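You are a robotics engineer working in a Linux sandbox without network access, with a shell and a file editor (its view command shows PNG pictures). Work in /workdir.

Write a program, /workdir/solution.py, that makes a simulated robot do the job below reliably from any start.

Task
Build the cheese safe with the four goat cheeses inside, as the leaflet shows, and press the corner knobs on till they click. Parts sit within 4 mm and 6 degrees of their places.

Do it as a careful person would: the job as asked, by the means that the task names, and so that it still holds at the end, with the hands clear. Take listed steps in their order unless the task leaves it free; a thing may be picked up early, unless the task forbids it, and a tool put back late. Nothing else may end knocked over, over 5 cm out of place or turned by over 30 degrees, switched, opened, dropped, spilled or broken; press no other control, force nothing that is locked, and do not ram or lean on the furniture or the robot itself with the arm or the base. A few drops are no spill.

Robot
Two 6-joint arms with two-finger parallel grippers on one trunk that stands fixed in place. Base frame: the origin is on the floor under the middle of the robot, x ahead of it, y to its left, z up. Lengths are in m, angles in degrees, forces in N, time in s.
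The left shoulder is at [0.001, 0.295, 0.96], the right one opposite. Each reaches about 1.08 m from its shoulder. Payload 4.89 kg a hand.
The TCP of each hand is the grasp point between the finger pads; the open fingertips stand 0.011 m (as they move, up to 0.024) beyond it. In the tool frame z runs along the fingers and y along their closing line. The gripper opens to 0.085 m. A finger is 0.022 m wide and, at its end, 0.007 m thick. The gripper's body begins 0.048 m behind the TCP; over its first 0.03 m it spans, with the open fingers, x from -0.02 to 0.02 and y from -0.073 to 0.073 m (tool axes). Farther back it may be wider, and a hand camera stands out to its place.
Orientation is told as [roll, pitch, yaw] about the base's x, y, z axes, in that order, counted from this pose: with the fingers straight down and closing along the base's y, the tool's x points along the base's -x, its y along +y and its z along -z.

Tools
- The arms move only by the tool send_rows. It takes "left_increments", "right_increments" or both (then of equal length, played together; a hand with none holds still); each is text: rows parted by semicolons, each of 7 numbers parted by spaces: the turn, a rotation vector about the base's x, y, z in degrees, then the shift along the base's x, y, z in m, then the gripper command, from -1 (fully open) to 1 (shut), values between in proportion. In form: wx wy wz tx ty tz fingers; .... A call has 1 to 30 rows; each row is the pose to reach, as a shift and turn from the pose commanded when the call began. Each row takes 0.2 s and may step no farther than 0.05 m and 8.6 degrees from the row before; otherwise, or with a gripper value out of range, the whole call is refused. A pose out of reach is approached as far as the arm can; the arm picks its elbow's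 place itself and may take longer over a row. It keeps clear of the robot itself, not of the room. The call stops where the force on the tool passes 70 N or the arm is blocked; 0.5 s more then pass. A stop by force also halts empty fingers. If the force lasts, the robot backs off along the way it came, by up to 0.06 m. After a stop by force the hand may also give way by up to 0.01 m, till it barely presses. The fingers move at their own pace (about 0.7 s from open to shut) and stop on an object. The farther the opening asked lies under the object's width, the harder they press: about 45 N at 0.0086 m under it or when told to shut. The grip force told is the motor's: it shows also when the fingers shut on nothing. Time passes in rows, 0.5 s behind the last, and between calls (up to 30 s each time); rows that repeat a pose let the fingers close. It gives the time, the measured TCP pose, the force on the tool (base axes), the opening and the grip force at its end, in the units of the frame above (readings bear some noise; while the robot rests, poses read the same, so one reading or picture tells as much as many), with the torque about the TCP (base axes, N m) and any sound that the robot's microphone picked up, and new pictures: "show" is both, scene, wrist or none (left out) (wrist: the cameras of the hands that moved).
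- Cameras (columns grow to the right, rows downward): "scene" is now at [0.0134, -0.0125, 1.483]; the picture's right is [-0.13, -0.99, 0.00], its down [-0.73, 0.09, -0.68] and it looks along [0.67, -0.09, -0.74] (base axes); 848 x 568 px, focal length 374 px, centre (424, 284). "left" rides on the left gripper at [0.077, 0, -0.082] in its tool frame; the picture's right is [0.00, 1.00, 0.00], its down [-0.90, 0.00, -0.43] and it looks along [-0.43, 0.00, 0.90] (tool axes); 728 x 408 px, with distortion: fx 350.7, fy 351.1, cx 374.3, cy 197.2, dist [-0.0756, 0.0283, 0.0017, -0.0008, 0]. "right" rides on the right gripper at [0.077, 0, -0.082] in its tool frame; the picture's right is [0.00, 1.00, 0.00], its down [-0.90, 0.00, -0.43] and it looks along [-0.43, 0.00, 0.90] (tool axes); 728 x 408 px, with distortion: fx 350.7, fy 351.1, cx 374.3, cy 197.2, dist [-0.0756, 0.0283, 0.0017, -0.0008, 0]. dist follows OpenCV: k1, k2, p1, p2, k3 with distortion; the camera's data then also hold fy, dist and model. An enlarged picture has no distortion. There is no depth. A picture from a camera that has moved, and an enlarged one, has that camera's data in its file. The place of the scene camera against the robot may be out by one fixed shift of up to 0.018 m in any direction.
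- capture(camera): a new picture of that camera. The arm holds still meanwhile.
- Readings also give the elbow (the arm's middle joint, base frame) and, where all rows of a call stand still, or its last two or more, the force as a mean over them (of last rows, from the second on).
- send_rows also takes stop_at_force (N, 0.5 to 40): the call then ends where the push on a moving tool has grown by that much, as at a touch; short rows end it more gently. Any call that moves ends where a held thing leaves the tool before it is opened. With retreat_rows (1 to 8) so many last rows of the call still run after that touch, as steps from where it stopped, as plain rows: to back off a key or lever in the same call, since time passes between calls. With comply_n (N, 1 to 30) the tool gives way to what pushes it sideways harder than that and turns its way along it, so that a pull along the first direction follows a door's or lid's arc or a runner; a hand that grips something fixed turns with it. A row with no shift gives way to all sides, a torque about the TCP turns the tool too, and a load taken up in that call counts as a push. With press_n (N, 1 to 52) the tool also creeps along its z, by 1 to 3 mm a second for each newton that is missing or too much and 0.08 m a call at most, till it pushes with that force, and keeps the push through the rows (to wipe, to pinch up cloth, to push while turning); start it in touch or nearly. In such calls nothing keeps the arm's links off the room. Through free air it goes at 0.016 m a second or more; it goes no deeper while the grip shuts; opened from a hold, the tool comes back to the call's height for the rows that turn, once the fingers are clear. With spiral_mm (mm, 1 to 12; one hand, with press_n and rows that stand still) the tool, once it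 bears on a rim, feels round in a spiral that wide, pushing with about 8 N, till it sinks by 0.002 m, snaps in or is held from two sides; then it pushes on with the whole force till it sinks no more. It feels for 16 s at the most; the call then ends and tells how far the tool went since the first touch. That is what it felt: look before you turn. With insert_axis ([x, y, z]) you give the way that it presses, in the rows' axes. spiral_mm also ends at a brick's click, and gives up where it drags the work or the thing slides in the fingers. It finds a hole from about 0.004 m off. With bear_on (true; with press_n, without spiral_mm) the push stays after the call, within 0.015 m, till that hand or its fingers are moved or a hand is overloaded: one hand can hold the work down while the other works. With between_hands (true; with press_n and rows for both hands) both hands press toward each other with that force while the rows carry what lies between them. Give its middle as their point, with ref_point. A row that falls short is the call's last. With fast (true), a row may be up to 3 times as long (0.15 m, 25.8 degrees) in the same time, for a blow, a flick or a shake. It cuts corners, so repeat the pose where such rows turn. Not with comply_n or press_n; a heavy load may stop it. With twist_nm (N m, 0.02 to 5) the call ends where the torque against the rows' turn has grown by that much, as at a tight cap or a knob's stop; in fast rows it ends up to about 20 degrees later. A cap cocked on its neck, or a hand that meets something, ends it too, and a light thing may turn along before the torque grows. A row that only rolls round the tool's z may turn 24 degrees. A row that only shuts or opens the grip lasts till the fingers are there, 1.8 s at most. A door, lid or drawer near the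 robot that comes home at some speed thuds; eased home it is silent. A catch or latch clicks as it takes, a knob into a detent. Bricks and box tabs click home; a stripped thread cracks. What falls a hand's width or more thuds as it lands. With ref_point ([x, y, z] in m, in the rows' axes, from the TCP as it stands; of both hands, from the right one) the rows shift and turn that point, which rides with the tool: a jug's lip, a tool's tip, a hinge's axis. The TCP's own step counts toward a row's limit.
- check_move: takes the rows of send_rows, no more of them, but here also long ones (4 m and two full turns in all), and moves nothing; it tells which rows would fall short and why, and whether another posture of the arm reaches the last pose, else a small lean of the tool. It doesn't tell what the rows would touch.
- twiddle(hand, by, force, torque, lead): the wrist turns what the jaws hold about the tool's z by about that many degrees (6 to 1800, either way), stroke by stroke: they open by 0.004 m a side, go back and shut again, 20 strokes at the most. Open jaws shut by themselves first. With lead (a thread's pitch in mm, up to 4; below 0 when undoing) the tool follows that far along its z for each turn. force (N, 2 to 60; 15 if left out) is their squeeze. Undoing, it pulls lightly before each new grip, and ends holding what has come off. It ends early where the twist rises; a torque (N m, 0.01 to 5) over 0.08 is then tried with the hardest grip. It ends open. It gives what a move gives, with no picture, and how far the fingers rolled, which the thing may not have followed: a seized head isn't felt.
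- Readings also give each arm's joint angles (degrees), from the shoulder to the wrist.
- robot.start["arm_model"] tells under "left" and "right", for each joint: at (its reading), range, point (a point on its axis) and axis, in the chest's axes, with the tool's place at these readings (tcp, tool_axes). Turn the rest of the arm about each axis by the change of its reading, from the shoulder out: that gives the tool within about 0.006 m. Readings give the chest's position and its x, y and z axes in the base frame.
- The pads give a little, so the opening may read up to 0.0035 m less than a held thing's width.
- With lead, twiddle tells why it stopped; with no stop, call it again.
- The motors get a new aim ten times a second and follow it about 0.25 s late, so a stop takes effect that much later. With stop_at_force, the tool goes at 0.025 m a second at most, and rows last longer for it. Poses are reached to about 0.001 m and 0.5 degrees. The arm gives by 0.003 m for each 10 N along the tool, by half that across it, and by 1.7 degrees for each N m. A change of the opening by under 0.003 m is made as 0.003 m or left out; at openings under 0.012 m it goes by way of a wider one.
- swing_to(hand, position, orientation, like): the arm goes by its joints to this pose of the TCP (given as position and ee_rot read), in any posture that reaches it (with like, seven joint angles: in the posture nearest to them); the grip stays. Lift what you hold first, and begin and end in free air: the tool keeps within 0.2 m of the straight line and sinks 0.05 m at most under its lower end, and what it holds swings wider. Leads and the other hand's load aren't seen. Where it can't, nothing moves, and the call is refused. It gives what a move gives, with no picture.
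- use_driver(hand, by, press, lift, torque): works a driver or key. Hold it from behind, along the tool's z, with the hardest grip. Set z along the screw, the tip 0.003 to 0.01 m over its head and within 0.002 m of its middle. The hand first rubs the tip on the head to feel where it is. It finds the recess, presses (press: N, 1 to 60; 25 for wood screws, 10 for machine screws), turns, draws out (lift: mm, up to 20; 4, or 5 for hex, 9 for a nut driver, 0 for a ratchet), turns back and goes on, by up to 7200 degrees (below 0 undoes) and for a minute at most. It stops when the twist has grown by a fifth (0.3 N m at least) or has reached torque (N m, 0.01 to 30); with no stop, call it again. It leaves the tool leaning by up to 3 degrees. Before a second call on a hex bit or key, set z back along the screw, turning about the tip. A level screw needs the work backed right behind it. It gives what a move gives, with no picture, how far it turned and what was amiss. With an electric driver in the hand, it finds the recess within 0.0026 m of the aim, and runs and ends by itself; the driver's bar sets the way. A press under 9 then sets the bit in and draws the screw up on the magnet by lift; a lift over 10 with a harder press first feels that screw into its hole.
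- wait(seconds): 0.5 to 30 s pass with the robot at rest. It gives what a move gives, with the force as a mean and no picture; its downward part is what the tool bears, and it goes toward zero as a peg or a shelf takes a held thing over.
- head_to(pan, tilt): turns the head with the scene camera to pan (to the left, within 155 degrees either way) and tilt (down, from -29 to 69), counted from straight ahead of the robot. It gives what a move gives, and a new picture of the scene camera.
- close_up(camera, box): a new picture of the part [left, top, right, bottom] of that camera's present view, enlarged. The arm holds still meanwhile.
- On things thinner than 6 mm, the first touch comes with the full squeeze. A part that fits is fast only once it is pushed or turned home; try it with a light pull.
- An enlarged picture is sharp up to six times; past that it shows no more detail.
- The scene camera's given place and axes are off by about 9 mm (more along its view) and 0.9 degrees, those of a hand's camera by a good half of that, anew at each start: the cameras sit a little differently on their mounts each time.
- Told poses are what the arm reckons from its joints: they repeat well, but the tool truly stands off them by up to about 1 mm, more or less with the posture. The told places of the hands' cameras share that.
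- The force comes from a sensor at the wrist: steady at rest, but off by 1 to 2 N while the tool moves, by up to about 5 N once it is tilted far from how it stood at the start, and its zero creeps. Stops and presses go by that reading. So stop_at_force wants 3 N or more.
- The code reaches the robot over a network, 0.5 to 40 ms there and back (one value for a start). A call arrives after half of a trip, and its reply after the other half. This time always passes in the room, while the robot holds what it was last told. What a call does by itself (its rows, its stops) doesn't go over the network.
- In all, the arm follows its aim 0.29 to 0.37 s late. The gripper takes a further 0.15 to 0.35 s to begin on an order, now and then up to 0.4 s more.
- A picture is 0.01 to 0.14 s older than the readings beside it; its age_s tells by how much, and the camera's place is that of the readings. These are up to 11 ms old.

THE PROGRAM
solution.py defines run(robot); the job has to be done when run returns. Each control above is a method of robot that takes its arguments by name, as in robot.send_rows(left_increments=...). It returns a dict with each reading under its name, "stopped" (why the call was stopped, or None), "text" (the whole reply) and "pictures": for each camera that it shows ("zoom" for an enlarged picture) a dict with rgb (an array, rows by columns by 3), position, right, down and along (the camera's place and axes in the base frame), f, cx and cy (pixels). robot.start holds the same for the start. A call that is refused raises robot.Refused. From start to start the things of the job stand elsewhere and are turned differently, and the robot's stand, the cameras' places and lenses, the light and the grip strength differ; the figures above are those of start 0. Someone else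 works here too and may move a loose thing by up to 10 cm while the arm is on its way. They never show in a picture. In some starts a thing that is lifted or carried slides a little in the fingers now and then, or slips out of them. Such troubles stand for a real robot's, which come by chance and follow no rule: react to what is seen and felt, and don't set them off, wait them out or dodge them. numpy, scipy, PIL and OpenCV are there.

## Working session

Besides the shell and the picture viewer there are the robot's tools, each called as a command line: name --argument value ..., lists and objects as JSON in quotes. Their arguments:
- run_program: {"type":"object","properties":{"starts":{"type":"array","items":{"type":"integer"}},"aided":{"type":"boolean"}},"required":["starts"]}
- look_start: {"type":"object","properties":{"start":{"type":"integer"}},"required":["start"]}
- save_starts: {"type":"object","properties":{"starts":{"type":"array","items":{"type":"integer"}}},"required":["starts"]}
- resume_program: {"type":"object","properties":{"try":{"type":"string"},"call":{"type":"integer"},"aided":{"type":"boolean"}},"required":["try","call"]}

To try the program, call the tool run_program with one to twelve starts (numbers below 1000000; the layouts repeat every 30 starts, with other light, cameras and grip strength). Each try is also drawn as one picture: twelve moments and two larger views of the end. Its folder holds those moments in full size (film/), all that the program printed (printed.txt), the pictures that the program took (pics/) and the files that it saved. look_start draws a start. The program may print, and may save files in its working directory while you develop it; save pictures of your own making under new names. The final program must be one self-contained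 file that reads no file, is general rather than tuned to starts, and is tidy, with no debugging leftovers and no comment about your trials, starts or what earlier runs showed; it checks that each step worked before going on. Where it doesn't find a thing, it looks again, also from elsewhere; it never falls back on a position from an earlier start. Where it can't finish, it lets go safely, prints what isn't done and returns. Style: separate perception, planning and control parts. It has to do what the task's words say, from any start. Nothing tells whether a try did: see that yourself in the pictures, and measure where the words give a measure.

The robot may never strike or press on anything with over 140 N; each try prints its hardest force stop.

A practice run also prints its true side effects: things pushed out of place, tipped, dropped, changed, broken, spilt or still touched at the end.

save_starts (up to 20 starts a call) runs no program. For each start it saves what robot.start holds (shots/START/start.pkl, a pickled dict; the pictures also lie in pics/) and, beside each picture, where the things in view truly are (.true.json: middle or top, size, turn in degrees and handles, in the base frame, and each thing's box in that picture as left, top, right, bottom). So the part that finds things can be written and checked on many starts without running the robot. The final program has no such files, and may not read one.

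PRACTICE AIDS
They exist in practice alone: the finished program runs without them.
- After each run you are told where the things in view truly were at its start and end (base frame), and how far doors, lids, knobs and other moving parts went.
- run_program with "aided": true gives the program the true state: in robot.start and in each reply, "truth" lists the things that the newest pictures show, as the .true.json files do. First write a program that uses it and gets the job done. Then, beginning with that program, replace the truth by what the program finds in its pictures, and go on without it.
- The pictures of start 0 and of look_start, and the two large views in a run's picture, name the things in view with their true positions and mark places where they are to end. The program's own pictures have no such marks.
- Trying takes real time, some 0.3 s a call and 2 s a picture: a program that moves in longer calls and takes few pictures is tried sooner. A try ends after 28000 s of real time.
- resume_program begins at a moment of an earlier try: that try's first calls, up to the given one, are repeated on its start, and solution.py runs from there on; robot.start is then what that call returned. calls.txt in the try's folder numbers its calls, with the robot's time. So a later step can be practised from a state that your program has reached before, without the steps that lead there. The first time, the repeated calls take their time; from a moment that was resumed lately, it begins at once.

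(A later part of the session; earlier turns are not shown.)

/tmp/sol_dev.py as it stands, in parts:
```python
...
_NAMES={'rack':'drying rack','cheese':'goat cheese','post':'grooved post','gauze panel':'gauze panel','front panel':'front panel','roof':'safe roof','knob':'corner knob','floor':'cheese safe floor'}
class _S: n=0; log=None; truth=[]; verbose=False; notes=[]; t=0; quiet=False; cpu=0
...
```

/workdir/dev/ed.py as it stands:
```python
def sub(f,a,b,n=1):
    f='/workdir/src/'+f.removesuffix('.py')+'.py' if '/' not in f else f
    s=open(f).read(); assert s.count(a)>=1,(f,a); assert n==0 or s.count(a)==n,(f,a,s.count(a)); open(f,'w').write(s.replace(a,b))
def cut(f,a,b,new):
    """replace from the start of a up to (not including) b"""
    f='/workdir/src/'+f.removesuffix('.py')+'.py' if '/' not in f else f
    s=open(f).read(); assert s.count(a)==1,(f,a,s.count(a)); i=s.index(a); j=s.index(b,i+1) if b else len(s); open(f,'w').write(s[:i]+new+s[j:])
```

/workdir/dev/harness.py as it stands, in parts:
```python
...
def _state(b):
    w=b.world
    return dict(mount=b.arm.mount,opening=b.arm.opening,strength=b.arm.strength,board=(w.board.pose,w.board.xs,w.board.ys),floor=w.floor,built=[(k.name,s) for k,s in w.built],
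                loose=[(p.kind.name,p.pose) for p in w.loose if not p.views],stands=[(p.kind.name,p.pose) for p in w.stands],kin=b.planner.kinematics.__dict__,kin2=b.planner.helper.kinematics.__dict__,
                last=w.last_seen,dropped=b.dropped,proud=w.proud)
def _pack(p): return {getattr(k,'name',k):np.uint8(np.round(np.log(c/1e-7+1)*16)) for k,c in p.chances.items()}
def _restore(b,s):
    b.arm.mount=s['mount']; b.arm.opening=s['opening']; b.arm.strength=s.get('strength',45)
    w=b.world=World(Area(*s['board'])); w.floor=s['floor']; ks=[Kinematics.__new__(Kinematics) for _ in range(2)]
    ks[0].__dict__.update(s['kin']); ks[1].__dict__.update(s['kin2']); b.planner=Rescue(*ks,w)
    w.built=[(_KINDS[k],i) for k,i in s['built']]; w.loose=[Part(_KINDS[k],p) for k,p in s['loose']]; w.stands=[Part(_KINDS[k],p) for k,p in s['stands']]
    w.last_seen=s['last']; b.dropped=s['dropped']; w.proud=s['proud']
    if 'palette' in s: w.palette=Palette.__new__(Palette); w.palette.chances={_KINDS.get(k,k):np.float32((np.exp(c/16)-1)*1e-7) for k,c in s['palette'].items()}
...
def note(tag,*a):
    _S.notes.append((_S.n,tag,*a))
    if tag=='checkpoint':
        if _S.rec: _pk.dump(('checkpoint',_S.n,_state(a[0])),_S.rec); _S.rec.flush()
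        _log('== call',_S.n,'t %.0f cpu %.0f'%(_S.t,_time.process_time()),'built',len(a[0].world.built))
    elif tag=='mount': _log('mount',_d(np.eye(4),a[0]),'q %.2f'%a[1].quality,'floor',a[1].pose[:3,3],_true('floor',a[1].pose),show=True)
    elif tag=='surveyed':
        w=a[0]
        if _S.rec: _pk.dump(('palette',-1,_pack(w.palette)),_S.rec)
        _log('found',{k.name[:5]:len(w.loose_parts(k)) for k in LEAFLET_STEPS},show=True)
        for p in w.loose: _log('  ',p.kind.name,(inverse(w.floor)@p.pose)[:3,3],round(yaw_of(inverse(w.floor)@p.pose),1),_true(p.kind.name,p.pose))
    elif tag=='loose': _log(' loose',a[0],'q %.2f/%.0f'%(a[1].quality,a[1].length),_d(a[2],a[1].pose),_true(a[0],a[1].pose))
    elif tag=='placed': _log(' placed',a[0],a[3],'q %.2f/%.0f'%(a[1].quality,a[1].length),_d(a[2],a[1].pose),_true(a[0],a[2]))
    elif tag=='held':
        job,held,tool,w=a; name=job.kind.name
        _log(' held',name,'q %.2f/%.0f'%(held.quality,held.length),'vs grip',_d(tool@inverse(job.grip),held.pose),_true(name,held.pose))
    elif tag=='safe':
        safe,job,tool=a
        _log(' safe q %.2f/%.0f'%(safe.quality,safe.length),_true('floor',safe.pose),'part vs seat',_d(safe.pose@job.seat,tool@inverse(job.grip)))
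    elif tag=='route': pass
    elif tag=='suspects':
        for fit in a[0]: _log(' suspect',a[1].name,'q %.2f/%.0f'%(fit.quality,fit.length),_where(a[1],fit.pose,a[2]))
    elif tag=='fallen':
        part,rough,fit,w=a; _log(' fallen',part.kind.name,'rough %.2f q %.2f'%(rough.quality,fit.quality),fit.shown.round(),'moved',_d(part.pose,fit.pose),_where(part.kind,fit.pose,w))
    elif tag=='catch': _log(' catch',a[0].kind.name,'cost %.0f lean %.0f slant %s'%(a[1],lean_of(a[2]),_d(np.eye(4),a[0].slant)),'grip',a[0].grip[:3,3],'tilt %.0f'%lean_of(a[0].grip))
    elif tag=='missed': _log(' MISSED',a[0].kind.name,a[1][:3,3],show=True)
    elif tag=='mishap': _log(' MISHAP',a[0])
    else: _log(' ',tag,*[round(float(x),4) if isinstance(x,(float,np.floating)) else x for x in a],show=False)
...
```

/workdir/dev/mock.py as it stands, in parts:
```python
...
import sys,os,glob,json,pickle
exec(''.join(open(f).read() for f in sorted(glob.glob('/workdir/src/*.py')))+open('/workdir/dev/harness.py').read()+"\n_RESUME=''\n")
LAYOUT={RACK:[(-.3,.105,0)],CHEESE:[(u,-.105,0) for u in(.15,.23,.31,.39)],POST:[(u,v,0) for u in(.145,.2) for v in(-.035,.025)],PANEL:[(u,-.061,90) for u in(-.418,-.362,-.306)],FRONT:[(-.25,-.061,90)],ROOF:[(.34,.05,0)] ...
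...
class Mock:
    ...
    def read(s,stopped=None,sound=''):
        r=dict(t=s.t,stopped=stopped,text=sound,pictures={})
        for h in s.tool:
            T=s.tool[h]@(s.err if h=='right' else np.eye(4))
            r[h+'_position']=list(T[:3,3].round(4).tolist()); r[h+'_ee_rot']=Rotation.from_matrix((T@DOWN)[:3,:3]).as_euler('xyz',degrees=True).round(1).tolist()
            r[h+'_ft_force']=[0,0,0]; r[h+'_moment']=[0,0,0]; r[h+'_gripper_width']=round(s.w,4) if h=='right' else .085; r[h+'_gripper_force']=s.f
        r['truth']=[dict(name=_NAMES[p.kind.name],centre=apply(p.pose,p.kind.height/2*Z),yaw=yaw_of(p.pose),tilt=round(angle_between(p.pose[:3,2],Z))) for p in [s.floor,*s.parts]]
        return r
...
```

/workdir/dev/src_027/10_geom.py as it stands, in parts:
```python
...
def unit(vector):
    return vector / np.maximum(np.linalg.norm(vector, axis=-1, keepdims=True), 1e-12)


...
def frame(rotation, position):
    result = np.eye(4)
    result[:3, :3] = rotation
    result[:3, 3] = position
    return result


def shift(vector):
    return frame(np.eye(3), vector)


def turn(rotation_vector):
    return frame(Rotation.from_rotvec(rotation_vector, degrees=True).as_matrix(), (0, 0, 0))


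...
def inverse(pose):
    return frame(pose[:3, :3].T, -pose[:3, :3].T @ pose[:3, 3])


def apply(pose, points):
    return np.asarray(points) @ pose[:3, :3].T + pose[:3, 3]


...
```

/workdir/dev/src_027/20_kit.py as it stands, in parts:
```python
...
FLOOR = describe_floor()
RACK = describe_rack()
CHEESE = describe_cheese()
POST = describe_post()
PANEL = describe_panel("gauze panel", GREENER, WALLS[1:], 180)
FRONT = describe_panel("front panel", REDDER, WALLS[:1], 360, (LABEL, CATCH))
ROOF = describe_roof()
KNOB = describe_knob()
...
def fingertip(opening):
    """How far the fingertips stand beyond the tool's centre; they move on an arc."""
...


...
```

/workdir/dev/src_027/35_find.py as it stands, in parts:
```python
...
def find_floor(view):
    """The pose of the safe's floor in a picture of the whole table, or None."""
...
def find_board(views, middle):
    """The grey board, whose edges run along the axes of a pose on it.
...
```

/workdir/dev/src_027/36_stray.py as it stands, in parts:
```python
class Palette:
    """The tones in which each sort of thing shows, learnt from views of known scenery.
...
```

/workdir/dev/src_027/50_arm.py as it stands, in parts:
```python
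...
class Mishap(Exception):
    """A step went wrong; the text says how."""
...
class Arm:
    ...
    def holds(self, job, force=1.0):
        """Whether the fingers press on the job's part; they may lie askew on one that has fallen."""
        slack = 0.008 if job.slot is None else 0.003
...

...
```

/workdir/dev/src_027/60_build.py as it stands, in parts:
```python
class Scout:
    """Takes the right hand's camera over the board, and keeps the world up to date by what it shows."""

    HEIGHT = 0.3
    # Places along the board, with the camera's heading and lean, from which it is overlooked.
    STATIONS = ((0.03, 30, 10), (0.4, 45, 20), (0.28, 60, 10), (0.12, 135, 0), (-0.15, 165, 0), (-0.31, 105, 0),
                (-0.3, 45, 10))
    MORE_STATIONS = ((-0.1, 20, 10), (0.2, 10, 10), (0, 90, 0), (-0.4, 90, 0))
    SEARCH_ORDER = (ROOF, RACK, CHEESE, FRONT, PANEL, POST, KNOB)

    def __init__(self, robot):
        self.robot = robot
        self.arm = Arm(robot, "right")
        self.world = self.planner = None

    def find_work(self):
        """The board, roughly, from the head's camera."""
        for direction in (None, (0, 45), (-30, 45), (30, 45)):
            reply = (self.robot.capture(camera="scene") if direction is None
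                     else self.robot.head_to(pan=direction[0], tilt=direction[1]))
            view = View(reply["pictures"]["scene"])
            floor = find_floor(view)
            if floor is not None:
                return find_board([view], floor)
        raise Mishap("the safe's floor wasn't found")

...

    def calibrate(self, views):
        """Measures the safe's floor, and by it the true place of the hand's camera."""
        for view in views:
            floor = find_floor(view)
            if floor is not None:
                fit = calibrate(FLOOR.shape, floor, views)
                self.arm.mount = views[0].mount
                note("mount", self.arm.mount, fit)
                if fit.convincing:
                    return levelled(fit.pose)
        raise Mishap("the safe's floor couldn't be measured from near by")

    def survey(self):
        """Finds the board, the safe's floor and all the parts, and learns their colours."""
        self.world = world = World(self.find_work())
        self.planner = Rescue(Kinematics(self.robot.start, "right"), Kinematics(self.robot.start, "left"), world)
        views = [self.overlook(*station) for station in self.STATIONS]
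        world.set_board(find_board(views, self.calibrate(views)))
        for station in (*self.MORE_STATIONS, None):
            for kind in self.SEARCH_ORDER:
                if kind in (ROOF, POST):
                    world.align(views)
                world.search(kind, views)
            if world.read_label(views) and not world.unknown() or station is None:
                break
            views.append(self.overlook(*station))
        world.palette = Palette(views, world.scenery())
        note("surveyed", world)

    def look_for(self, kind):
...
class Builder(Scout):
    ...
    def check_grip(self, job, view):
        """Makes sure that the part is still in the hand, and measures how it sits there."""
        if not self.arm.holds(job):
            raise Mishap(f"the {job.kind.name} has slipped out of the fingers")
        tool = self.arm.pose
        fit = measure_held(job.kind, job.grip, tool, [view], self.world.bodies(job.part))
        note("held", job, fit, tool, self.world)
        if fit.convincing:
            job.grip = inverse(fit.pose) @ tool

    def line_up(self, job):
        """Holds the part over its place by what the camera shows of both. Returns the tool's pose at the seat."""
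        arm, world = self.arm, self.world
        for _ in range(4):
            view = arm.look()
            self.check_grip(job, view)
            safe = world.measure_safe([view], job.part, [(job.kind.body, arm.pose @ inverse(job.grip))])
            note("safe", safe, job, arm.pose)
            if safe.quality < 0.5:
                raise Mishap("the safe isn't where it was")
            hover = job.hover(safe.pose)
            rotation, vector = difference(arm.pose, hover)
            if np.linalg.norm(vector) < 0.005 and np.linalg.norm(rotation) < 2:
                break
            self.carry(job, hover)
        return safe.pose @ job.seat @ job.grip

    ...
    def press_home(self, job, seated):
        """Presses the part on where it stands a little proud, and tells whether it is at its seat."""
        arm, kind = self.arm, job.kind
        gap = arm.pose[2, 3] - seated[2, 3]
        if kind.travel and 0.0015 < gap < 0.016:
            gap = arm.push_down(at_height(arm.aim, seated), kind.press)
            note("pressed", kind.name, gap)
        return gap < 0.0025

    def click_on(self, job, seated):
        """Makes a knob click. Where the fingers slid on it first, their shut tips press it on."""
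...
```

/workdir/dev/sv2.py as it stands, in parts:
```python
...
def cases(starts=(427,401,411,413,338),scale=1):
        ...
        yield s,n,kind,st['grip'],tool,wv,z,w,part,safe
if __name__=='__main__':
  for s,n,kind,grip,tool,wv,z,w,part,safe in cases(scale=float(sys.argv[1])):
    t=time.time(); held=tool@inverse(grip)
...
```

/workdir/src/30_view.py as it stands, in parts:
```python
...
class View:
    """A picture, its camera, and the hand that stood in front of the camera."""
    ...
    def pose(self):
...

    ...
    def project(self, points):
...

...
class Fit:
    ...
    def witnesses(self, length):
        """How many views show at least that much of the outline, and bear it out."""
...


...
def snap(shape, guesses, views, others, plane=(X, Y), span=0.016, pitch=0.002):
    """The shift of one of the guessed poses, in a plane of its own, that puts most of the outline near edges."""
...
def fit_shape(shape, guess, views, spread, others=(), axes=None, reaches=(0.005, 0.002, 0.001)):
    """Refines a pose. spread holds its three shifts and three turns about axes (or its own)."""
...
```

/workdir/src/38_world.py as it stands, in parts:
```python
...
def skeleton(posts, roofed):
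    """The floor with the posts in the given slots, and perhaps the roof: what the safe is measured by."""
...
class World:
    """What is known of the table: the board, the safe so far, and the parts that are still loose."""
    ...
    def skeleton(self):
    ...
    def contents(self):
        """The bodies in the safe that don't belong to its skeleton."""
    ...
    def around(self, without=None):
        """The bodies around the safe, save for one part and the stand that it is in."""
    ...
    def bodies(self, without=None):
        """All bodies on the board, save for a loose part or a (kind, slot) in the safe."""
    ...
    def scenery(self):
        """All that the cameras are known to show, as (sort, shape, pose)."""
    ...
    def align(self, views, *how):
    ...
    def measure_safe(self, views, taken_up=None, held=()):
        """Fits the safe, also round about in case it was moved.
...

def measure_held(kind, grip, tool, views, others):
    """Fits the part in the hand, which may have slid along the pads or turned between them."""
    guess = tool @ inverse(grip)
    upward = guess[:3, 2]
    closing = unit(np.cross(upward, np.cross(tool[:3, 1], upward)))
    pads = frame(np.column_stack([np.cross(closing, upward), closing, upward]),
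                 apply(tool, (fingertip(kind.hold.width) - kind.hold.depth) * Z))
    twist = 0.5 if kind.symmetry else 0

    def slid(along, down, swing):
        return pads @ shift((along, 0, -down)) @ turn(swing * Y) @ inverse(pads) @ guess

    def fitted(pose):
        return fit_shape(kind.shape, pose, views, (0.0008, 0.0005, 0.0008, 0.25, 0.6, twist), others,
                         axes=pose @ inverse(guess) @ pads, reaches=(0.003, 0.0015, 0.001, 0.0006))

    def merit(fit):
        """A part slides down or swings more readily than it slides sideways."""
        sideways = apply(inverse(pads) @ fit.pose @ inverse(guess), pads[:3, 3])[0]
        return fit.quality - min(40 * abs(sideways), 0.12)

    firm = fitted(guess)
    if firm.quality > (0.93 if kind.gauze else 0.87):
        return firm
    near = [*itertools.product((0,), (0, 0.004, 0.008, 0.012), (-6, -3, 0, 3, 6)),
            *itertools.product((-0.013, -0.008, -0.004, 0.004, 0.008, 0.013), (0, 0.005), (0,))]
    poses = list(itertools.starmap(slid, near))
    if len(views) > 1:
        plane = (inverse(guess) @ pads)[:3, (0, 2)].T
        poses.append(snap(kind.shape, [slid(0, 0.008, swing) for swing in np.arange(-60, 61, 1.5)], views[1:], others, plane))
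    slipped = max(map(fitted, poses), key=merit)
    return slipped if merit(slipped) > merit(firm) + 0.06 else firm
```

```bash
cd /workdir && cat > dev/sv3.py <<'EOF'
_src2=open('/workdir/dev/sv2.py').read(); exec(_src2[:_src2.index("if __name__=='__main__':\n  for s,n")])
rng=np.random.default_rng(int(sys.argv[2])); res=collections.defaultdict(list)
for s,n,kind,grip,tool,wv,z,w,part,safe in cases(eval(sys.argv[3]),scale=float(sys.argv[1])):
    others=w.bodies(part)
    true=measure_held(kind,grip,tool,[wv,z],others).pose
    upward=true[:3,2]; closing=unit(np.cross(upward,np.cross(tool[:3,1],upward)))
    pads=frame(np.column_stack([np.cross(closing,upward),closing,upward]),apply(tool,(fingertip(kind.hold.width)-kind.hold.depth)*Z))
    for name,(A,D,S) in dict(small=(2,5,2.5),mid=(4,13,7),big=(10,20,50)).items():
        for _ in range(2):
            a,d,sw=rng.uniform(-A,A),rng.uniform(0,D),rng.uniform(-S,S)
            M=shift((a,0,0)) ; M=shift((a/1000,0,-d/1000))@turn(sw*Y)
            belief=pads@inverse(M)@inverse(pads)@true
            g=inverse(belief)@tool
            out=[]
            for vs in ([wv],[wv,z]):
                f=measure_held(kind,g,tool,vs,others); p=f.pose if f.convincing else belief
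                e=np.linalg.norm((p-true)[:3,3])*1000; out.append((e,f.quality)); res[kind.name[:4]=='post',name,len(vs)].append(e)
            if out[1][0]>1.5: print(s,n,kind.name[:5],'a %.1f d %.1f sw %.1f'%(a,d,sw),'wrist e %.1f q %.2f'%out[0],'joint e %.1f q %.2f'%out[1])
for k,v in sorted(res.items()): v=np.array(v); print(k,len(v),'>1.5:',(v>1.5).sum(),'>3:',(v>3).sum())
EOF
export OMP_NUM_THREADS=1 OPENBLAS_NUM_THREADS=1; (python dev/sv3.py 0.7 1 "(427,401)" > /tmp/o1 2>&1 &  python dev/sv3.py 0.7 2 "(411,413,338)" > /tmp/o2 2>&1; wait); cat /tmp/o1 /tmp/o2
```

```text
427 1072 post a 2.6 d 5.3 sw 0.7 wrist e 1.6 q 0.89 joint e 1.6 q 0.87
427 1099 post a 2.6 d 11.5 sw 2.2 wrist e 2.8 q 0.78 joint e 1.6 q 0.87
427 1139 gauze a 2.8 d 1.6 sw 3.3 wrist e 3.8 q 0.79 joint e 1.7 q 0.83
427 1149 front a 0.5 d 3.5 sw 0.1 wrist e 3.3 q 0.79 joint e 1.5 q 0.84
427 1149 front a -0.8 d 2.0 sw 2.2 wrist e 4.4 q 0.82 joint e 2.3 q 0.87
401 1082 post a 5.5 d 10.6 sw 11.2 wrist e 19.8 q 0.52 joint e 2.4 q 0.66
401 1093 post a -9.1 d 3.5 sw -30.8 wrist e 55.3 q 0.36 joint e 2.2 q 0.80
401 1093 post a 0.7 d 9.0 sw 45.7 wrist e 91.2 q 0.52 joint e 2.6 q 0.78
401 1103 post a -4.2 d 2.0 sw 24.1 wrist e 54.8 q 0.51 joint e 3.5 q 0.76
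401 1103 post a 3.0 d 12.1 sw -46.6 wrist e 95.1 q 0.32 joint e 3.4 q 0.75
401 1133 gauze a 0.7 d 3.5 sw -1.7 wrist e 4.1 q 0.89 joint e 1.6 q 0.92
401 1133 gauze a -1.9 d 0.3 sw 2.3 wrist e 5.3 q 0.87 joint e 1.7 q 0.94
401 1143 front a 1.9 d 2.3 sw 1.7 wrist e 3.0 q 0.93 joint e 1.7 q 0.87
(False, 'big', 1) 16 >1.5: 16 >3: 16
(False, 'big', 2) 16 >1.5: 0 >3: 0
(False, 'mid', 1) 16 >1.5: 16 >3: 14
(False, 'mid', 2) 16 >1.5: 1 >3: 0
(False, 'small', 1) 16 >1.5: 14 >3: 13
(False, 'small', 2) 16 >1.5: 5 >3: 0
(True, 'big', 1) 20 >1.5: 19 >3: 18
(True, 'big', 2) 20 >1.5: 5 >3: 2
(True, 'mid', 1) 20 >1.5: 14 >3: 6
(True, 'mid', 2) 20 >1.5: 2 >3: 0
(True, 'small', 1) 20 >1.5: 11 >3: 4
(True, 'small', 2) 20 >1.5: 0 >3: 0
411 1092 post a 0.1 d 3.0 sw 1.8 wrist e 0.9 q 0.84 joint e 1.8 q 0.84
411 1092 post a -8.0 d 0.8 sw 20.2 wrist e 50.5 q 0.44 joint e 50.5 q 0.52
411 1092 post a -0.9 d 18.0 sw 33.5 wrist e 68.2 q 0.34 joint e 4.7 q 0.74
411 1102 post a -2.6 d 2.4 sw 1.5 wrist e 2.2 q 0.87 joint e 1.5 q 0.84
411 1102 post a -3.1 d 0.3 sw 4.7 wrist e 6.5 q 0.77 joint e 2.6 q 0.78
411 1132 gauze a 0.3 d 3.9 sw -2.2 wrist e 0.9 q 0.96 joint e 2.2 q 0.92
411 1142 front a -0.4 d 4.9 sw 0.5 wrist e 4.0 q 0.79 joint e 1.6 q 0.85
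411 1142 front a 3.7 d 0.6 sw 5.4 wrist e 5.3 q 0.81 joint e 3.1 q 0.78
413 1072 post a 1.3 d 0.6 sw 2.3 wrist e 4.4 q 0.72 joint e 2.5 q 0.76
413 1082 post a 1.8 d 3.6 sw 1.2 wrist e 0.2 q 0.80 joint e 2.2 q 0.80
413 1143 front a -1.9 d 1.6 sw 1.4 wrist e 3.6 q 0.93 joint e 1.8 q 0.88
413 1143 front a 1.3 d 1.7 sw 1.7 wrist e 2.7 q 0.87 joint e 1.8 q 0.86
338 1074 post a -3.0 d 10.6 sw 2.6 wrist e 2.6 q 0.85 joint e 1.7 q 0.81
338 1085 post a 3.6 d 10.1 sw -5.2 wrist e 2.7 q 0.70 joint e 3.1 q 0.76
338 1085 post a 6.3 d 18.4 sw 31.7 wrist e 58.1 q 0.41 joint e 7.4 q 0.74
338 1085 post a -3.1 d 7.4 sw -25.7 wrist e 50.1 q 0.35 joint e 3.4 q 0.77
338 1105 post a -3.0 d 2.4 sw 3.9 wrist e 2.4 q 0.86 joint e 2.7 q 0.74
338 1165 front a -2.2 d 5.9 sw -4.9 wrist e 3.6 q 0.88 joint e 1.6 q 0.88
(False, 'big', 1) 24 >1.5: 24 >3: 24
(False, 'big', 2) 24 >1.5: 0 >3: 0
(False, 'mid', 1) 24 >1.5: 17 >3: 15
(False, 'mid', 2) 24 >1.5: 2 >3: 1
(False, 'small', 1) 24 >1.5: 18 >3: 6
(False, 'small', 2) 24 >1.5: 4 >3: 0
(True, 'big', 1) 24 >1.5: 24 >3: 23
(True, 'big', 2) 24 >1.5: 4 >3: 4
(True, 'mid', 1) 24 >1.5: 13 >3: 4
(True, 'mid', 2) 24 >1.5: 5 >3: 1
(True, 'small', 1) 24 >1.5: 12 >3: 4
(True, 'small', 2) 24 >1.5: 3 >3: 0
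```

```bash
cd /workdir && cat > /tmp/e.py <<'EOF'
exec(open('/workdir/dev/ed.py').read())
sub('38_world.py','''    twist = 0.5 if kind.symmetry else 0

    def slid(''','''    play, twist = 0.0008 if len(views) == 1 else GIVE, 0.5 if kind.symmetry else 0

    def slid(''')
sub('38_world.py','(0.0008, 0.0005, 0.0008, 0.25, 0.6, twist)','(play, 0.0005, play, 0.25, 750 * play, twist)')
EOF
python /tmp/e.py; sed -i 's/^rng=np/GIVE=float(sys.argv[4]); rng=np/; s/for vs in (\[wv\],\[wv,z\]):/for vs in ([wv,z],):/; s/if out\[1\]\[0\]>1.5: print(s,n,kind.name\[:5\],\(.*\),.wrist e %.1f q %.2f.%out\[0\],\(.*\)%out\[1\])/if out[0][0]>1.5: print(s,n,kind.name[:5],\1,\2%out[0])/' dev/sv3.py; tail -4 dev/sv3.py
export OMP_NUM_THREADS=1 OPENBLAS_NUM_THREADS=1; (python dev/sv3.py 0.7 1 "(427,401,411,413,338)" 0.002 > /tmp/o1 2>&1 &  python dev/sv3.py 0.7 1 "(427,401,411,413,338)" 0.004 > /tmp/o2 2>&1; wait); cat /tmp/o1 /tmp/o2
```

```text
                f=measure_held(kind,g,tool,vs,others); p=f.pose if f.convincing else belief
                e=np.linalg.norm((p-true)[:3,3])*1000; out.append((e,f.quality)); res[kind.name[:4]=='post',name,len(vs)].append(e)
            if out[0][0]>1.5: print(s,n,kind.name[:5],'a %.1f d %.1f sw %.1f'%(a,d,sw),'joint e %.1f q %.2f'%out[0])
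for k,v in sorted(res.items()): v=np.array(v); print(k,len(v),'>1.5:',(v>1.5).sum(),'>3:',(v>3).sum())
401 1082 post a 5.5 d 10.6 sw 11.2 joint e 2.8 q 0.71
401 1093 post a 0.7 d 9.0 sw 45.7 joint e 2.4 q 0.79
411 1102 post a -2.4 d 6.2 sw -1.6 joint e 4.0 q 0.82
338 1074 post a 0.4 d 2.5 sw -2.3 joint e 1.8 q 0.80
338 1165 front a -2.9 d 7.7 sw 4.5 joint e 1.6 q 0.88
(False, 'big', 2) 40 >1.5: 0 >3: 0
(False, 'mid', 2) 40 >1.5: 1 >3: 0
(False, 'small', 2) 40 >1.5: 0 >3: 0
(True, 'big', 2) 44 >1.5: 2 >3: 0
(True, 'mid', 2) 44 >1.5: 1 >3: 1
(True, 'small', 2) 44 >1.5: 1 >3: 0
401 1093 post a 0.7 d 9.0 sw 45.7 joint e 5.0 q 0.75
411 1102 post a -2.4 d 6.2 sw -1.6 joint e 2.6 q 0.84
413 1093 post a -1.0 d 4.2 sw 3.0 joint e 4.0 q 0.86
338 1074 post a 0.4 d 2.5 sw -2.3 joint e 1.6 q 0.80
(False, 'big', 2) 40 >1.5: 0 >3: 0
(False, 'mid', 2) 40 >1.5: 0 >3: 0
(False, 'small', 2) 40 >1.5: 0 >3: 0
(True, 'big', 2) 44 >1.5: 1 >3: 1
(True, 'mid', 2) 44 >1.5: 2 >3: 1
(True, 'small', 2) 44 >1.5: 1 >3: 0
```

```bash
cd /workdir && cat > dev/sv4.py <<'EOF'
_src2=open('/workdir/dev/sv2.py').read(); exec(_src2[:_src2.index("if __name__=='__main__':\n  for s,n")])
res=collections.defaultdict(list)
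def terr(kind,pose):
    c=apply(pose,(kind.body.corners.max(0)+kind.body.corners.min(0))/2); T=[t for t in _S.truth if t['name']==_NAMES[kind.name]]
    t=min(T,key=lambda t:np.linalg.norm(c-t['centre'])); return 1000*(c-t['centre'])
for s,n,kind,grip,tool,wv,z,w,part,safe in cases(scale=0.7):
    if (s,n)==(427,1072): continue
    others=w.bodies(part); held=tool@inverse(grip); es=terr(FLOOR,safe.pose); Rm=held[:3,:3].T
    res[kind is POST,'wrist'].append(Rm@(terr(kind,held)-es))
    z2=copy.copy(z); align(z2,[(w.skeleton(),safe.pose,[*w.contents(),*w.around(part),(kind.body,held)])],(.002,.002,.002,.15,.15,.15),(0.002,0.001))
    for GIVE in (0.0008,0.002,0.003):
        for nm,zz in (('w',z),('s',z2)):
            f=measure_held(kind,grip,tool,[wv,zz],others); res[kind is POST,str(GIVE)+nm].append(Rm@(terr(kind,f.pose)-es))
for k,v in sorted(res.items()): v=np.array(v); print(k,len(v),'mean',v.mean(0).round(2),'sd',v.std(0).round(2),'max',np.abs(v).max(0).round(2))
EOF
export OMP_NUM_THREADS=1 OPENBLAS_NUM_THREADS=1; python dev/sv4.py; grep -h "gap gauze\|gap front" runs/026_*/log.txt | awk '{print $NF}' | sort -n | awk '{a[NR]=$1} END{for(i=1;i<=NR;i+=3) printf "%s ",a[i]; print a[NR]}'; grep -h "gap post" runs/026_*/log.txt | awk '{print $NF}' | sort -n | awk '{a[NR]=$1} END{for(i=1;i<=NR;i+=3) printf "%s ",a[i]; print a[NR]}'
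```

```text
(False, '0.0008s') 20 mean [-0.02  0.15  0.46] sd [0.39 0.4  0.61] max [0.76 0.76 1.54]
(False, '0.0008w') 20 mean [-0.02  0.17  0.36] sd [0.44 0.42 0.5 ] max [0.85 0.93 1.45]
(False, '0.002s') 20 mean [-0.03  0.16  0.54] sd [0.4  0.41 0.67] max [0.86 0.81 1.65]
(False, '0.002w') 20 mean [-0.03  0.18  0.42] sd [0.45 0.42 0.52] max [0.94 0.96 1.52]
(False, '0.003s') 20 mean [-0.03  0.16  0.55] sd [0.42 0.41 0.69] max [1.01 0.81 1.66]
(False, '0.003w') 20 mean [-0.04  0.18  0.43] sd [0.45 0.42 0.52] max [0.94 0.96 1.53]
(False, 'wrist') 20 mean [ 0.09  0.17 -0.03] sd [0.48 0.46 0.37] max [0.88 1.11 0.88]
(True, '0.0008s') 21 mean [0.1  0.09 0.16] sd [0.42 0.41 0.54] max [1.16 0.99 1.43]
(True, '0.0008w') 21 mean [0.08 0.06 0.24] sd [0.52 0.53 0.55] max [0.92 1.38 1.66]
(True, '0.002s') 21 mean [0.1  0.08 0.15] sd [0.46 0.4  0.64] max [1.44 0.98 1.41]
(True, '0.002w') 21 mean [0.08 0.06 0.27] sd [0.57 0.54 0.64] max [1.14 1.5  1.79]
(True, '0.003s') 21 mean [0.1  0.08 0.14] sd [0.47 0.4  0.66] max [1.51 0.98 1.4 ]
(True, '0.003w') 21 mean [0.08 0.06 0.28] sd [0.58 0.54 0.65] max [1.19 1.52 1.81]
(True, 'wrist') 21 mean [0.13 0.08 0.17] sd [0.47 0.59 0.53] max [1.13 1.62 1.45]
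-0.0005 -0.0003 -0.0002 -0.0001 0.0 0.0001 0.0001 0.0002 0.0002 0.0003 0.0003 0.0004 0.0006 0.0007 0.0009 0.0017 0.003 0.0051
-0.0009 -0.0004 -0.0001 0.0002 0.0002 0.0004 0.0004 0.0005 0.0005 0.0006 0.0006 0.0006 0.0008 0.0009 0.001 0.0014 0.0196 0.0198
```

```bash
cd /workdir && cat > /tmp/e.py <<'EOF'
exec(open('/workdir/dev/ed.py').read())
cut('38_world.py','''def measure_held(''',None,'''def measure_held(kind, grip, tool, views, others):
    """Fits the part in the hand, which may have slid along the pads or turned between them.

    The first view is the hand's own; one from the side tells more of how the part has slid.
    """
    guess, from_side = tool @ inverse(grip), views[1:]
    upward = guess[:3, 2]
    closing = unit(np.cross(upward, np.cross(tool[:3, 1], upward)))
    pads = frame(np.column_stack([np.cross(closing, upward), closing, upward]),
                 apply(tool, (fingertip(kind.hold.width) - kind.hold.depth) * Z))
    play, twist = 0.002 if from_side else 0.0008, 0.5 if kind.symmetry else 0

    def slid(along, down, swing):
        return pads @ shift((along, 0, -down)) @ turn(swing * Y) @ inverse(pads) @ guess

    def fitted(pose):
        return fit_shape(kind.shape, pose, views, (play, 0.0005, play, 0.25, 750 * play, twist), others,
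                         axes=pose @ inverse(guess) @ pads, reaches=(0.003, 0.0015, 0.001, 0.0006))

    def merit(fit):
        """A part slides down or swings more readily than it slides sideways."""
        sideways = apply(inverse(pads) @ fit.pose @ inverse(guess), pads[:3, 3])[0]
        return fit.quality - min(40 * abs(sideways), 0.12)

    firm = fitted(guess)
    if firm.quality > (0.93 if kind.gauze else 0.87):
        return firm
    slides = [*itertools.product((0,), (0, 0.004, 0.008, 0.012), (-6, -3, 0, 3, 6)),
              *itertools.product((-0.013, -0.008, -0.004, 0.004, 0.008, 0.013), (0, 0.005), (0,))]
    poses = list(itertools.starmap(slid, slides))
    if from_side:
        swung = [slid(0, 0.008, swing) for swing in np.arange(-60, 61, 1.5)]
        poses.append(snap(kind.shape, swung, from_side, others, (inverse(guess) @ pads)[:3, (0, 2)].T))
    slipped = max(map(fitted, poses), key=merit)
    return slipped if merit(slipped) > merit(firm) + 0.06 else firm
''')
sub('60_build.py','''    SEARCH_ORDER = (ROOF, RACK, CHEESE, FRONT, PANEL, POST, KNOB)
''','''    SEARCH_ORDER = (ROOF, RACK, CHEESE, FRONT, PANEL, POST, KNOB)
    CLOSE_UP = np.array([150, 100])  # half the size of an enlarged part of the head's picture, in pixels
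''')
sub('60_build.py','''        self.world = self.planner = None
''','''        self.head = self.world = self.planner = None
''')
sub('60_build.py','''            view = View(reply["pictures"]["scene"])
            floor = find_floor(view)
            if floor is not None:
                return find_board([view], floor)
''','''            self.head = View(reply["pictures"]["scene"])
            floor = find_floor(self.head)
            if floor is not None:
                return find_board([self.head], floor)
''')
sub('60_build.py','''    def calibrate(self, views):
''','''    def look_from_head(self, target):
        """An enlarged view of the target from the head's camera."""
        middle = self.head.project(target).clip(self.CLOSE_UP, self.head.size - self.CLOSE_UP).astype(int)
        reply = self.robot.close_up(camera="scene", box=np.r_[middle - self.CLOSE_UP, middle + self.CLOSE_UP].tolist())
        arm = self.planner.kinematics.bodies(self.arm.pose, round(self.arm.width, 3))
        view = View(reply["pictures"]["zoom"], self.head.mount, arm)
        self.world.align([view])
        return view

    def calibrate_head(self, seemed):
        """Sets the true mount of the head's camera, in whose picture the safe's floor seemed to be at a pose."""
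        head = self.head
        head.mount = inverse(head.told) @ shift((self.world.floor - seemed)[:3, 3]) @ head.told
        self.world.align([head], (0.01, 0.01, 0.01, 0.7, 0.7, 0.7), (0.012, 0.006, 0.003))

    def calibrate(self, views):
''')
sub('60_build.py','''        self.world = world = World(self.find_work())
''','''        rough = self.find_work()
        self.world = world = World(rough)
''')
sub('60_build.py','''        world.palette = Palette(views, world.scenery())
''','''        world.palette = Palette(views, world.scenery())
        self.calibrate_head(rough.pose)
''')
cut('60_build.py','''        tool = self.arm.pose
        fit = measure_held''','''    def line_up''','''        tool = self.arm.pose
        from_side = [self.look_from_head((tool @ inverse(job.grip))[:3, 3])] if job.kind.stand else []
        for views in ([view, *from_side], [view])[:1 + len(from_side)]:
            fit = measure_held(job.kind, job.grip, tool, views, self.world.bodies(job.part))
            note("held", job, fit, tool, self.world)
            if fit.convincing:
                job.grip = inverse(fit.pose) @ tool
                return

''')
sub('60_build.py','''            self.check_grip(job, view)
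            safe = world.measure_safe([view], job.part, [(job.kind.body, arm.pose @ inverse(job.grip))])
''','''            safe = world.measure_safe([view], job.part, [(job.kind.body, arm.pose @ inverse(job.grip))])
            self.check_grip(job, view)
''')
sub('60_build.py','''        return gap < 0.0025

    def click_on''','''        return gap < 0.003

    def click_on''')
sub('/workdir/dev/harness.py',"last=w.last_seen,dropped=b.dropped,proud=w.proud)","last=w.last_seen,dropped=b.dropped,proud=w.proud,head={k:getattr(b.head,k) for k in('told','mount','focal','middle','distortion','size')})")
sub('/workdir/dev/harness.py',"    w.last_seen=s['last'];","    if 'head' in s: b.head=View.__new__(View); b.head.__dict__.update(s['head'])\n    w.last_seen=s['last'];")
sub('/workdir/dev/harness.py',"""'q %.2f/%.0f'%(held.quality,held.length),'vs grip'""","""'q %.2f/%.0f'%(held.quality,held.length),(held.matched/np.maximum(held.shown,1)).round(2),held.shown.round(),'vs grip'""")
EOF
python /tmp/e.py; sed -n '/def check_grip/,/def lower/p' src/60_build.py; cat dev/mock.py | head -40
```

```text
    def check_grip(self, job, view):
        """Makes sure that the part is still in the hand, and measures how it sits there."""
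        if not self.arm.holds(job):
            raise Mishap(f"the {job.kind.name} has slipped out of the fingers")
        tool = self.arm.pose
        from_side = [self.look_from_head((tool @ inverse(job.grip))[:3, 3])] if job.kind.stand else []
        for views in ([view, *from_side], [view])[:1 + len(from_side)]:
            fit = measure_held(job.kind, job.grip, tool, views, self.world.bodies(job.part))
            note("held", job, fit, tool, self.world)
            if fit.convincing:
                job.grip = inverse(fit.pose) @ tool
                return

    def line_up(self, job):
        """Holds the part over its place by what the camera shows of both. Returns the tool's pose at the seat."""
        arm, world = self.arm, self.world
        for _ in range(4):
            view = arm.look()
            safe = world.measure_safe([view], job.part, [(job.kind.body, arm.pose @ inverse(job.grip))])
            self.check_grip(job, view)
            note("safe", safe, job, arm.pose)
            if safe.quality < 0.5:
                raise Mishap("the safe isn't where it was")
            hover = job.hover(safe.pose)
            rotation, vector = difference(arm.pose, hover)
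            if np.linalg.norm(vector) < 0.005 and np.linalg.norm(rotation) < 2:
                break
            self.carry(job, hover)
        return safe.pose @ job.seat @ job.grip

    def lower(self, job, seated, travel, probes):
"""A crude offline stand-in for the robot (flat rendering, no dynamics), to shake out logic errors."""
import sys,os,glob,json,pickle
exec(''.join(open(f).read() for f in sorted(glob.glob('/workdir/src/*.py')))+open('/workdir/dev/harness.py').read()+"\n_RESUME=''\n")
LAYOUT={RACK:[(-.3,.105,0)],CHEESE:[(u,-.105,0) for u in(.15,.23,.31,.39)],POST:[(u,v,0) for u in(.145,.2) for v in(-.035,.025)],PANEL:[(u,-.061,90) for u in(-.418,-.362,-.306)],FRONT:[(-.25,-.061,90)],ROOF:[(.34,.05,0)],KNOB:[(u,v,0) for u in(-.14,-.195) for v in(-.107,-.047)]}
COL={FLOOR:(215,150,70),RACK:(215,180,120),CHEESE:(225,225,210),POST:(220,185,110),PANEL:(50,110,85),FRONT:(150,40,35),ROOF:(220,190,115),KNOB:(70,38,25)}
DARK=(60,35,25)
def painted(k):
    out=[(s,COL[k]) for s in k.shape.solids]
    if k is ROOF: out=[out[0]]+[(s,DARK) for s,c in out[1:]]
    if k is FRONT: out[-2]=(out[-2][0],(220,215,190)); out[-1]=(out[-1][0],(200,160,60))
    for i,m in enumerate(m for m in k.shape.marks if len(m)>2): out.append((Solid(np.vstack([m+[0,0,1e-4],m-[0,0,1e-3]])),(50,55,60) if k is FLOOR and i==0 else DARK))
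    return out
PAINT={k:painted(k) for k in COL}
class Mock:
    class Refused(Exception): pass
    def __init__(s,n,events=()):
        s.st=st=pickle.load(open(f'/workdir/shots/{n}/start.pkl','rb')); s.rng=np.random.default_rng(n); s.events=list(events); s.n=0
        t=[t for t in json.load(open(f'/workdir/shots/{n}/pics/000_scene.true.json'))['things'] if 'floor' in t['name']][0]
        s.F=F=shift([*t['centre'][:2],0.742])@turn(t['yaw']*Z); s.floor=Part(FLOOR,F)
        s.parts=[Part(k,F@shift([u,v,0])@turn(a*Z)) for k,L in LAYOUT.items() for u,v,a in L]
        s.static=[(box((-.6,.6),(-.27,.32),(-.05,-.012)),(200,140,70),F@shift([0,.1,0])),(box((-.44,.445),(-.146,.184),(-.012,0)),(125,128,135),F)]
        s.static+=[(so,DARK,p.pose) for p in s.parts if p.kind.stand for so in p.kind.stand.solids]
        s.tool={h:frame(Rotation.from_euler('xyz',st[h+'_ee_rot'],degrees=True).as_matrix(),st[h+'_position'])@DOWN for h in('left','right')}
        s.w=0.085; s.f=0; s.held=None; s.t=0; s.err=np.eye(4); s.clicked=set()
        s.cam=inverse(s.tool['right'])@View(st['pictures']['right']).told; s.cam[:3,3]=CAMERA_PLACE
        s.mount=shift(s.rng.normal(0,.003,3))@turn(s.rng.normal(0,.3,3)); s.smount=shift(s.rng.normal(0,.005,3))@turn(s.rng.normal(0,.5,3))
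        s.start={**st,**s.read()}; s.rays={}
    def read(s,stopped=None,sound=''):
        r=dict(t=s.t,stopped=stopped,text=sound,pictures={})
        for h in s.tool:
            T=s.tool[h]@(s.err if h=='right' else np.eye(4))
            r[h+'_position']=list(T[:3,3].round(4).tolist()); r[h+'_ee_rot']=Rotation.from_matrix((T@DOWN)[:3,:3]).as_euler('xyz',degrees=True).round(1).tolist()
            r[h+'_ft_force']=[0,0,0]; r[h+'_moment']=[0,0,0]; r[h+'_gripper_width']=round(s.w,4) if h=='right' else .085; r[h+'_gripper_force']=s.f
        r['truth']=[dict(name=_NAMES[p.kind.name],centre=apply(p.pose,p.kind.height/2*Z),yaw=yaw_of(p.pose),tilt=round(angle_between(p.pose[:3,2],Z))) for p in [s.floor,*s.parts]]
        return r
    def render(s,pic,told,mount,extra):
        v=View({**pic,'position':told[:3,3],'right':told[:3,0],'down':told[:3,1],'along':told[:3,2]},mount); W,H=v.size
        if W not in s.rays:
            xy=(np.dstack(np.meshgrid(np.arange(W),np.arange(H)))-v.middle)/v.focal
            if v.distortion is not None: xy=cv2.undistortPoints(xy.reshape(-1,1,2),np.eye(3),np.array(v.distortion,float)).reshape(H,W,2)
```

```bash
cd /workdir && cat > /tmp/e.py <<'EOF'
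exec(open('/workdir/dev/ed.py').read())
cut('60_build.py','''    def check_grip(''','''    def line_up''','''    def check_grip(self, job, view):
        """Makes sure that the part is still in the hand, and measures how it sits there.

        The hand's camera sees a post or a panel steeply from above, so the head's one looks at these too.
        """
        if not self.arm.holds(job):
            raise Mishap(f"the {job.kind.name} has slipped out of the fingers")
        tool, views = self.arm.pose, [view]
        if job.kind.stand:
            views.append(self.look_from_head((tool @ inverse(job.grip))[:3, 3]))
        while views:
            fit = measure_held(job.kind, job.grip, tool, views, self.world.bodies(job.part))
            note("held", job, fit, tool, self.world)
            if fit.convincing and fit.witnesses(0) == len(fit.shown):
                job.grip = inverse(fit.pose) @ tool
                return
            views.pop()

''')
EOF
python /tmp/e.py; sed -n 40,140p dev/mock.py | cut -c1-240
```

```text
            if v.distortion is not None: xy=cv2.undistortPoints(xy.reshape(-1,1,2),np.eye(3),np.array(v.distortion,float)).reshape(H,W,2)
            s.rays[W]=np.dstack([xy,np.ones((H,W))]).astype(np.float32)
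        R=s.rays[W]; im=np.zeros((H,W,3),np.float32)+(110,60,50); dep=np.full((H,W),9.,np.float32)
        for so,col,T in s.static+[(so,c,p.pose) for p in [s.floor,*s.parts] for so,c in PAINT[p.kind]]+extra:
            L=inverse(v.pose)@T; c=apply(L,so.corners)
            if c[:,2].max()<0.01: continue
            if c[:,2].min()<0.02: x0,y0,x1,y1=0,0,W,H
            else: px=v.pixels(c); m=3+0.04*np.ptp(px,axis=0).max(); x0,y0=np.maximum(px.min(0)-m,0).astype(int); x1,y1=np.minimum(px.max(0)+m,(W,H)).astype(int)
            if x1<=x0 or y1<=y0: continue
            n=(so.planes[:,:3]@L[:3,:3].T).astype(np.float32); d=(so.planes[:,3]-n@L[:3,3]).astype(np.float32)
            rate=R[y0:y1,x0:x1]@n.T; rate[np.abs(rate)<1e-9]=1e-9; t=-d/rate
            en=np.where(rate<0,t,-1); k=en.argmax(-1); en=en.max(-1); hit=(en<np.where(rate>0,t,9).min(-1))&(en>0)&(en<dep[y0:y1,x0:x1])
            sh=0.68+0.32*(so.planes[:,:3]@T[:3,:3].T)@unit(np.array([-.45,.2,.87]))
            dep[y0:y1,x0:x1][hit]=en[hit]; im[y0:y1,x0:x1][hit]=sh[k[hit]][:,None]*col
        im=cv2.GaussianBlur(im,(0,0),0.8)+s.rng.normal(0,1.5,im.shape)
        return {**pic,'rgb':im.clip(0,255).astype(np.uint8),'position':told[:3,3],'right':told[:3,0],'down':told[:3,1],'along':told[:3,2]}
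    def tick(s):
        s.n+=1
        for e in list(s.events):
            if e(s): s.events.remove(e)
    def capture(s,camera):
        s.tick(); pic=s.st['pictures'][camera]; T=s.tool['right']@s.err
        p=s.render(pic,View(pic).told,s.smount,[]) if camera=='scene' else s.render(pic,T@s.cam,s.mount,[(so,(30,30,30),T) for so in fingers(round(s.w,3)).solids[1:3]+fingers(round(s.w,3)).solids[5:7]]+[(so,(30,30,30) if i%2==0 else (130,13
        return dict(stopped=None,text='',pictures={camera:p},truth=s.read()['truth'])
    def head_to(s,pan,tilt): return s.capture('scene')
    def wait(s,seconds): return s.read()
    def support(s,p):
        """The height at which the part comes to rest where it is, and the slot's pose if it's over one."""
        k=p.kind
        for sl in k.slots:
            for a in np.arange(0,360,k.symmetry) if k.symmetry else [yaw_of(inverse(s.floor.pose@sl)@p.pose)]:
                S=s.floor.pose@sl@turn(a*Z); low=k.body.corners[k.body.corners[:,2]<1e-4]
                miss=np.linalg.norm((apply(S,low)-apply(p.pose,low))[:,:2],axis=1).max()
                if miss<0.0018 or (not k.travel and miss<0.01): return S[2,3],(S if k.travel else None)
                if miss<0.01: return S[2,3]+k.travel,None
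        inside=np.abs(apply(inverse(s.floor.pose),p.pose[:3,3])[:2]).max()<0.095
        return 0.742+(max(0.03,*[q.pose[2,3]-.742+.01 for q in s.parts if q.kind in(RACK,ROOF) and q is not p and distance(q.pose,s.floor.pose)<.16]+[0]) if inside else 0),None
    def send_rows(s,left_increments=None,right_increments=None,**kw):
        s.tick(); h='left' if left_increments else 'right'; rows=np.array([[float(x) for x in r.split()] for r in (left_increments or right_increments).split(';')])
        A=prev=s.tool[h]; assert len(rows)<=30 and np.abs(rows[:,6]).max()<=1; stopped=None; sound=''
        for r in rows:
            B=displaced(A,r[:3],r[3:6]); a,d=difference(prev,B)
            if np.linalg.norm(a)>8.6 or np.linalg.norm(d)>0.05: raise s.Refused('row too long')
            prev=B
        s.t+=0.2*len(rows)+0.7
        if h=='left': s.tool[h]=B; return s.read()
        if np.abs(rows[:,:6]).max()>1e-4: s.err=shift(s.rng.normal(0,.0002,3))@turn(s.rng.normal(0,.1,3))
        want=(1-rows[-1,6])/2*.085
        if s.held and want>s.held[0].kind.hold.width+.001: s.drop()
        for r in rows:
            B=displaced(A,r[:3],r[3:6]); T=B@s.err
            if s.held:
                p,G=s.held; old=p.pose; p.pose=T@inverse(G); z,S=s.support(p); sinking=p.pose[2,3]<old[2,3]-0.001 and np.linalg.norm((p.pose-old)[:2,3])<0.004
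                if p.kind is KNOB and S is not None and id(p) not in s.clicked and sinking and p.pose[2,3]<z+0.003:
                    if kw.get('stop_at_force',70)<15: z+=0.003
                    else: s.clicked.add(id(p)); sound='heard: snap'
                if p.pose[2,3]<z-0.0005 and sinking:
                    B=raised(B,z-p.pose[2,3]); p.pose=raised(p.pose,z-p.pose[2,3]); stopped='stopped: the force on the tool changed'
            s.tool[h]=B; T=B@s.err
            pts=apply(T,hand(round(max(s.w,want),3)).skin)
            for q in [s.floor,*s.parts]:
                if not(s.held and q is s.held[0]) and q.kind.body.gap(apply(inverse(q.pose),pts)).min()<-0.001: print('MOCK: hand touches',q.kind.name,'call',s.n)
            if stopped: break
        if not s.held and want<0.001 and kw.get('stop_at_force',0)>30:
            tip=apply(s.tool[h],fingertip(0.)*Z)
            for p in s.parts:
                if p.kind is KNOB and np.linalg.norm((tip-p.pose[:3,3])[:2])<0.008 and tip[2]<p.pose[2,3]+.023:
                    p.pose[2,3]=0.742+ROOF_TOP; s.tool[h]=raised(s.tool[h],p.pose[2,3]+.023-tip[2]); stopped='stopped: force'
                    if id(p) not in s.clicked: s.clicked.add(id(p)); sound='heard: snap'
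            return s.read(stopped,sound)
        if not s.held:
            s.w=want; s.f=0 if want>0.001 else 45
            for p in s.parts:
                c=apply(inverse(T)@p.pose,p.kind.hold.height*Z)
                if want<p.kind.hold.width and np.linalg.norm(c)<0.027 and abs(c[1])<0.012:
                    p.pose=shift(-c[1]*T[:3,1])@p.pose; s.held=(p,inverse(p.pose)@T); s.w=p.kind.hold.width; s.f=6 if want else 45
        return s.read(stopped,sound)
    def drop(s):
        p=s.held[0]; s.held=None; z,S=s.support(p); hz=p.pose[2,3]
        p.pose=levelled(p.pose) if S is None else S.copy(); p.pose[2,3]=hz if p.kind is KNOB and S is not None and id(p) not in s.clicked and hz<z+.011 else z
    def report(s):
        bad=[]
        for p in s.parts:
            d=min(distance(p.pose,s.floor.pose@sl) for sl in p.kind.slots)
            if d>0.003: bad.append((p.kind.name,round(d,3)))
        print('MOCK RESULT',bad or 'all in place','clicks',len(s.clicked))
if __name__=='__main__':
    os.makedirs('/tmp/mock/'+sys.argv[1],exist_ok=True); os.chdir('/tmp/mock/'+sys.argv[1]); ev=[]
    if len(sys.argv)>2: exec(open('/workdir/dev/events.py').read()); ev=eval(sys.argv[2])
    m=Mock(int(sys.argv[1]),ev); run(m); m.report()
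```

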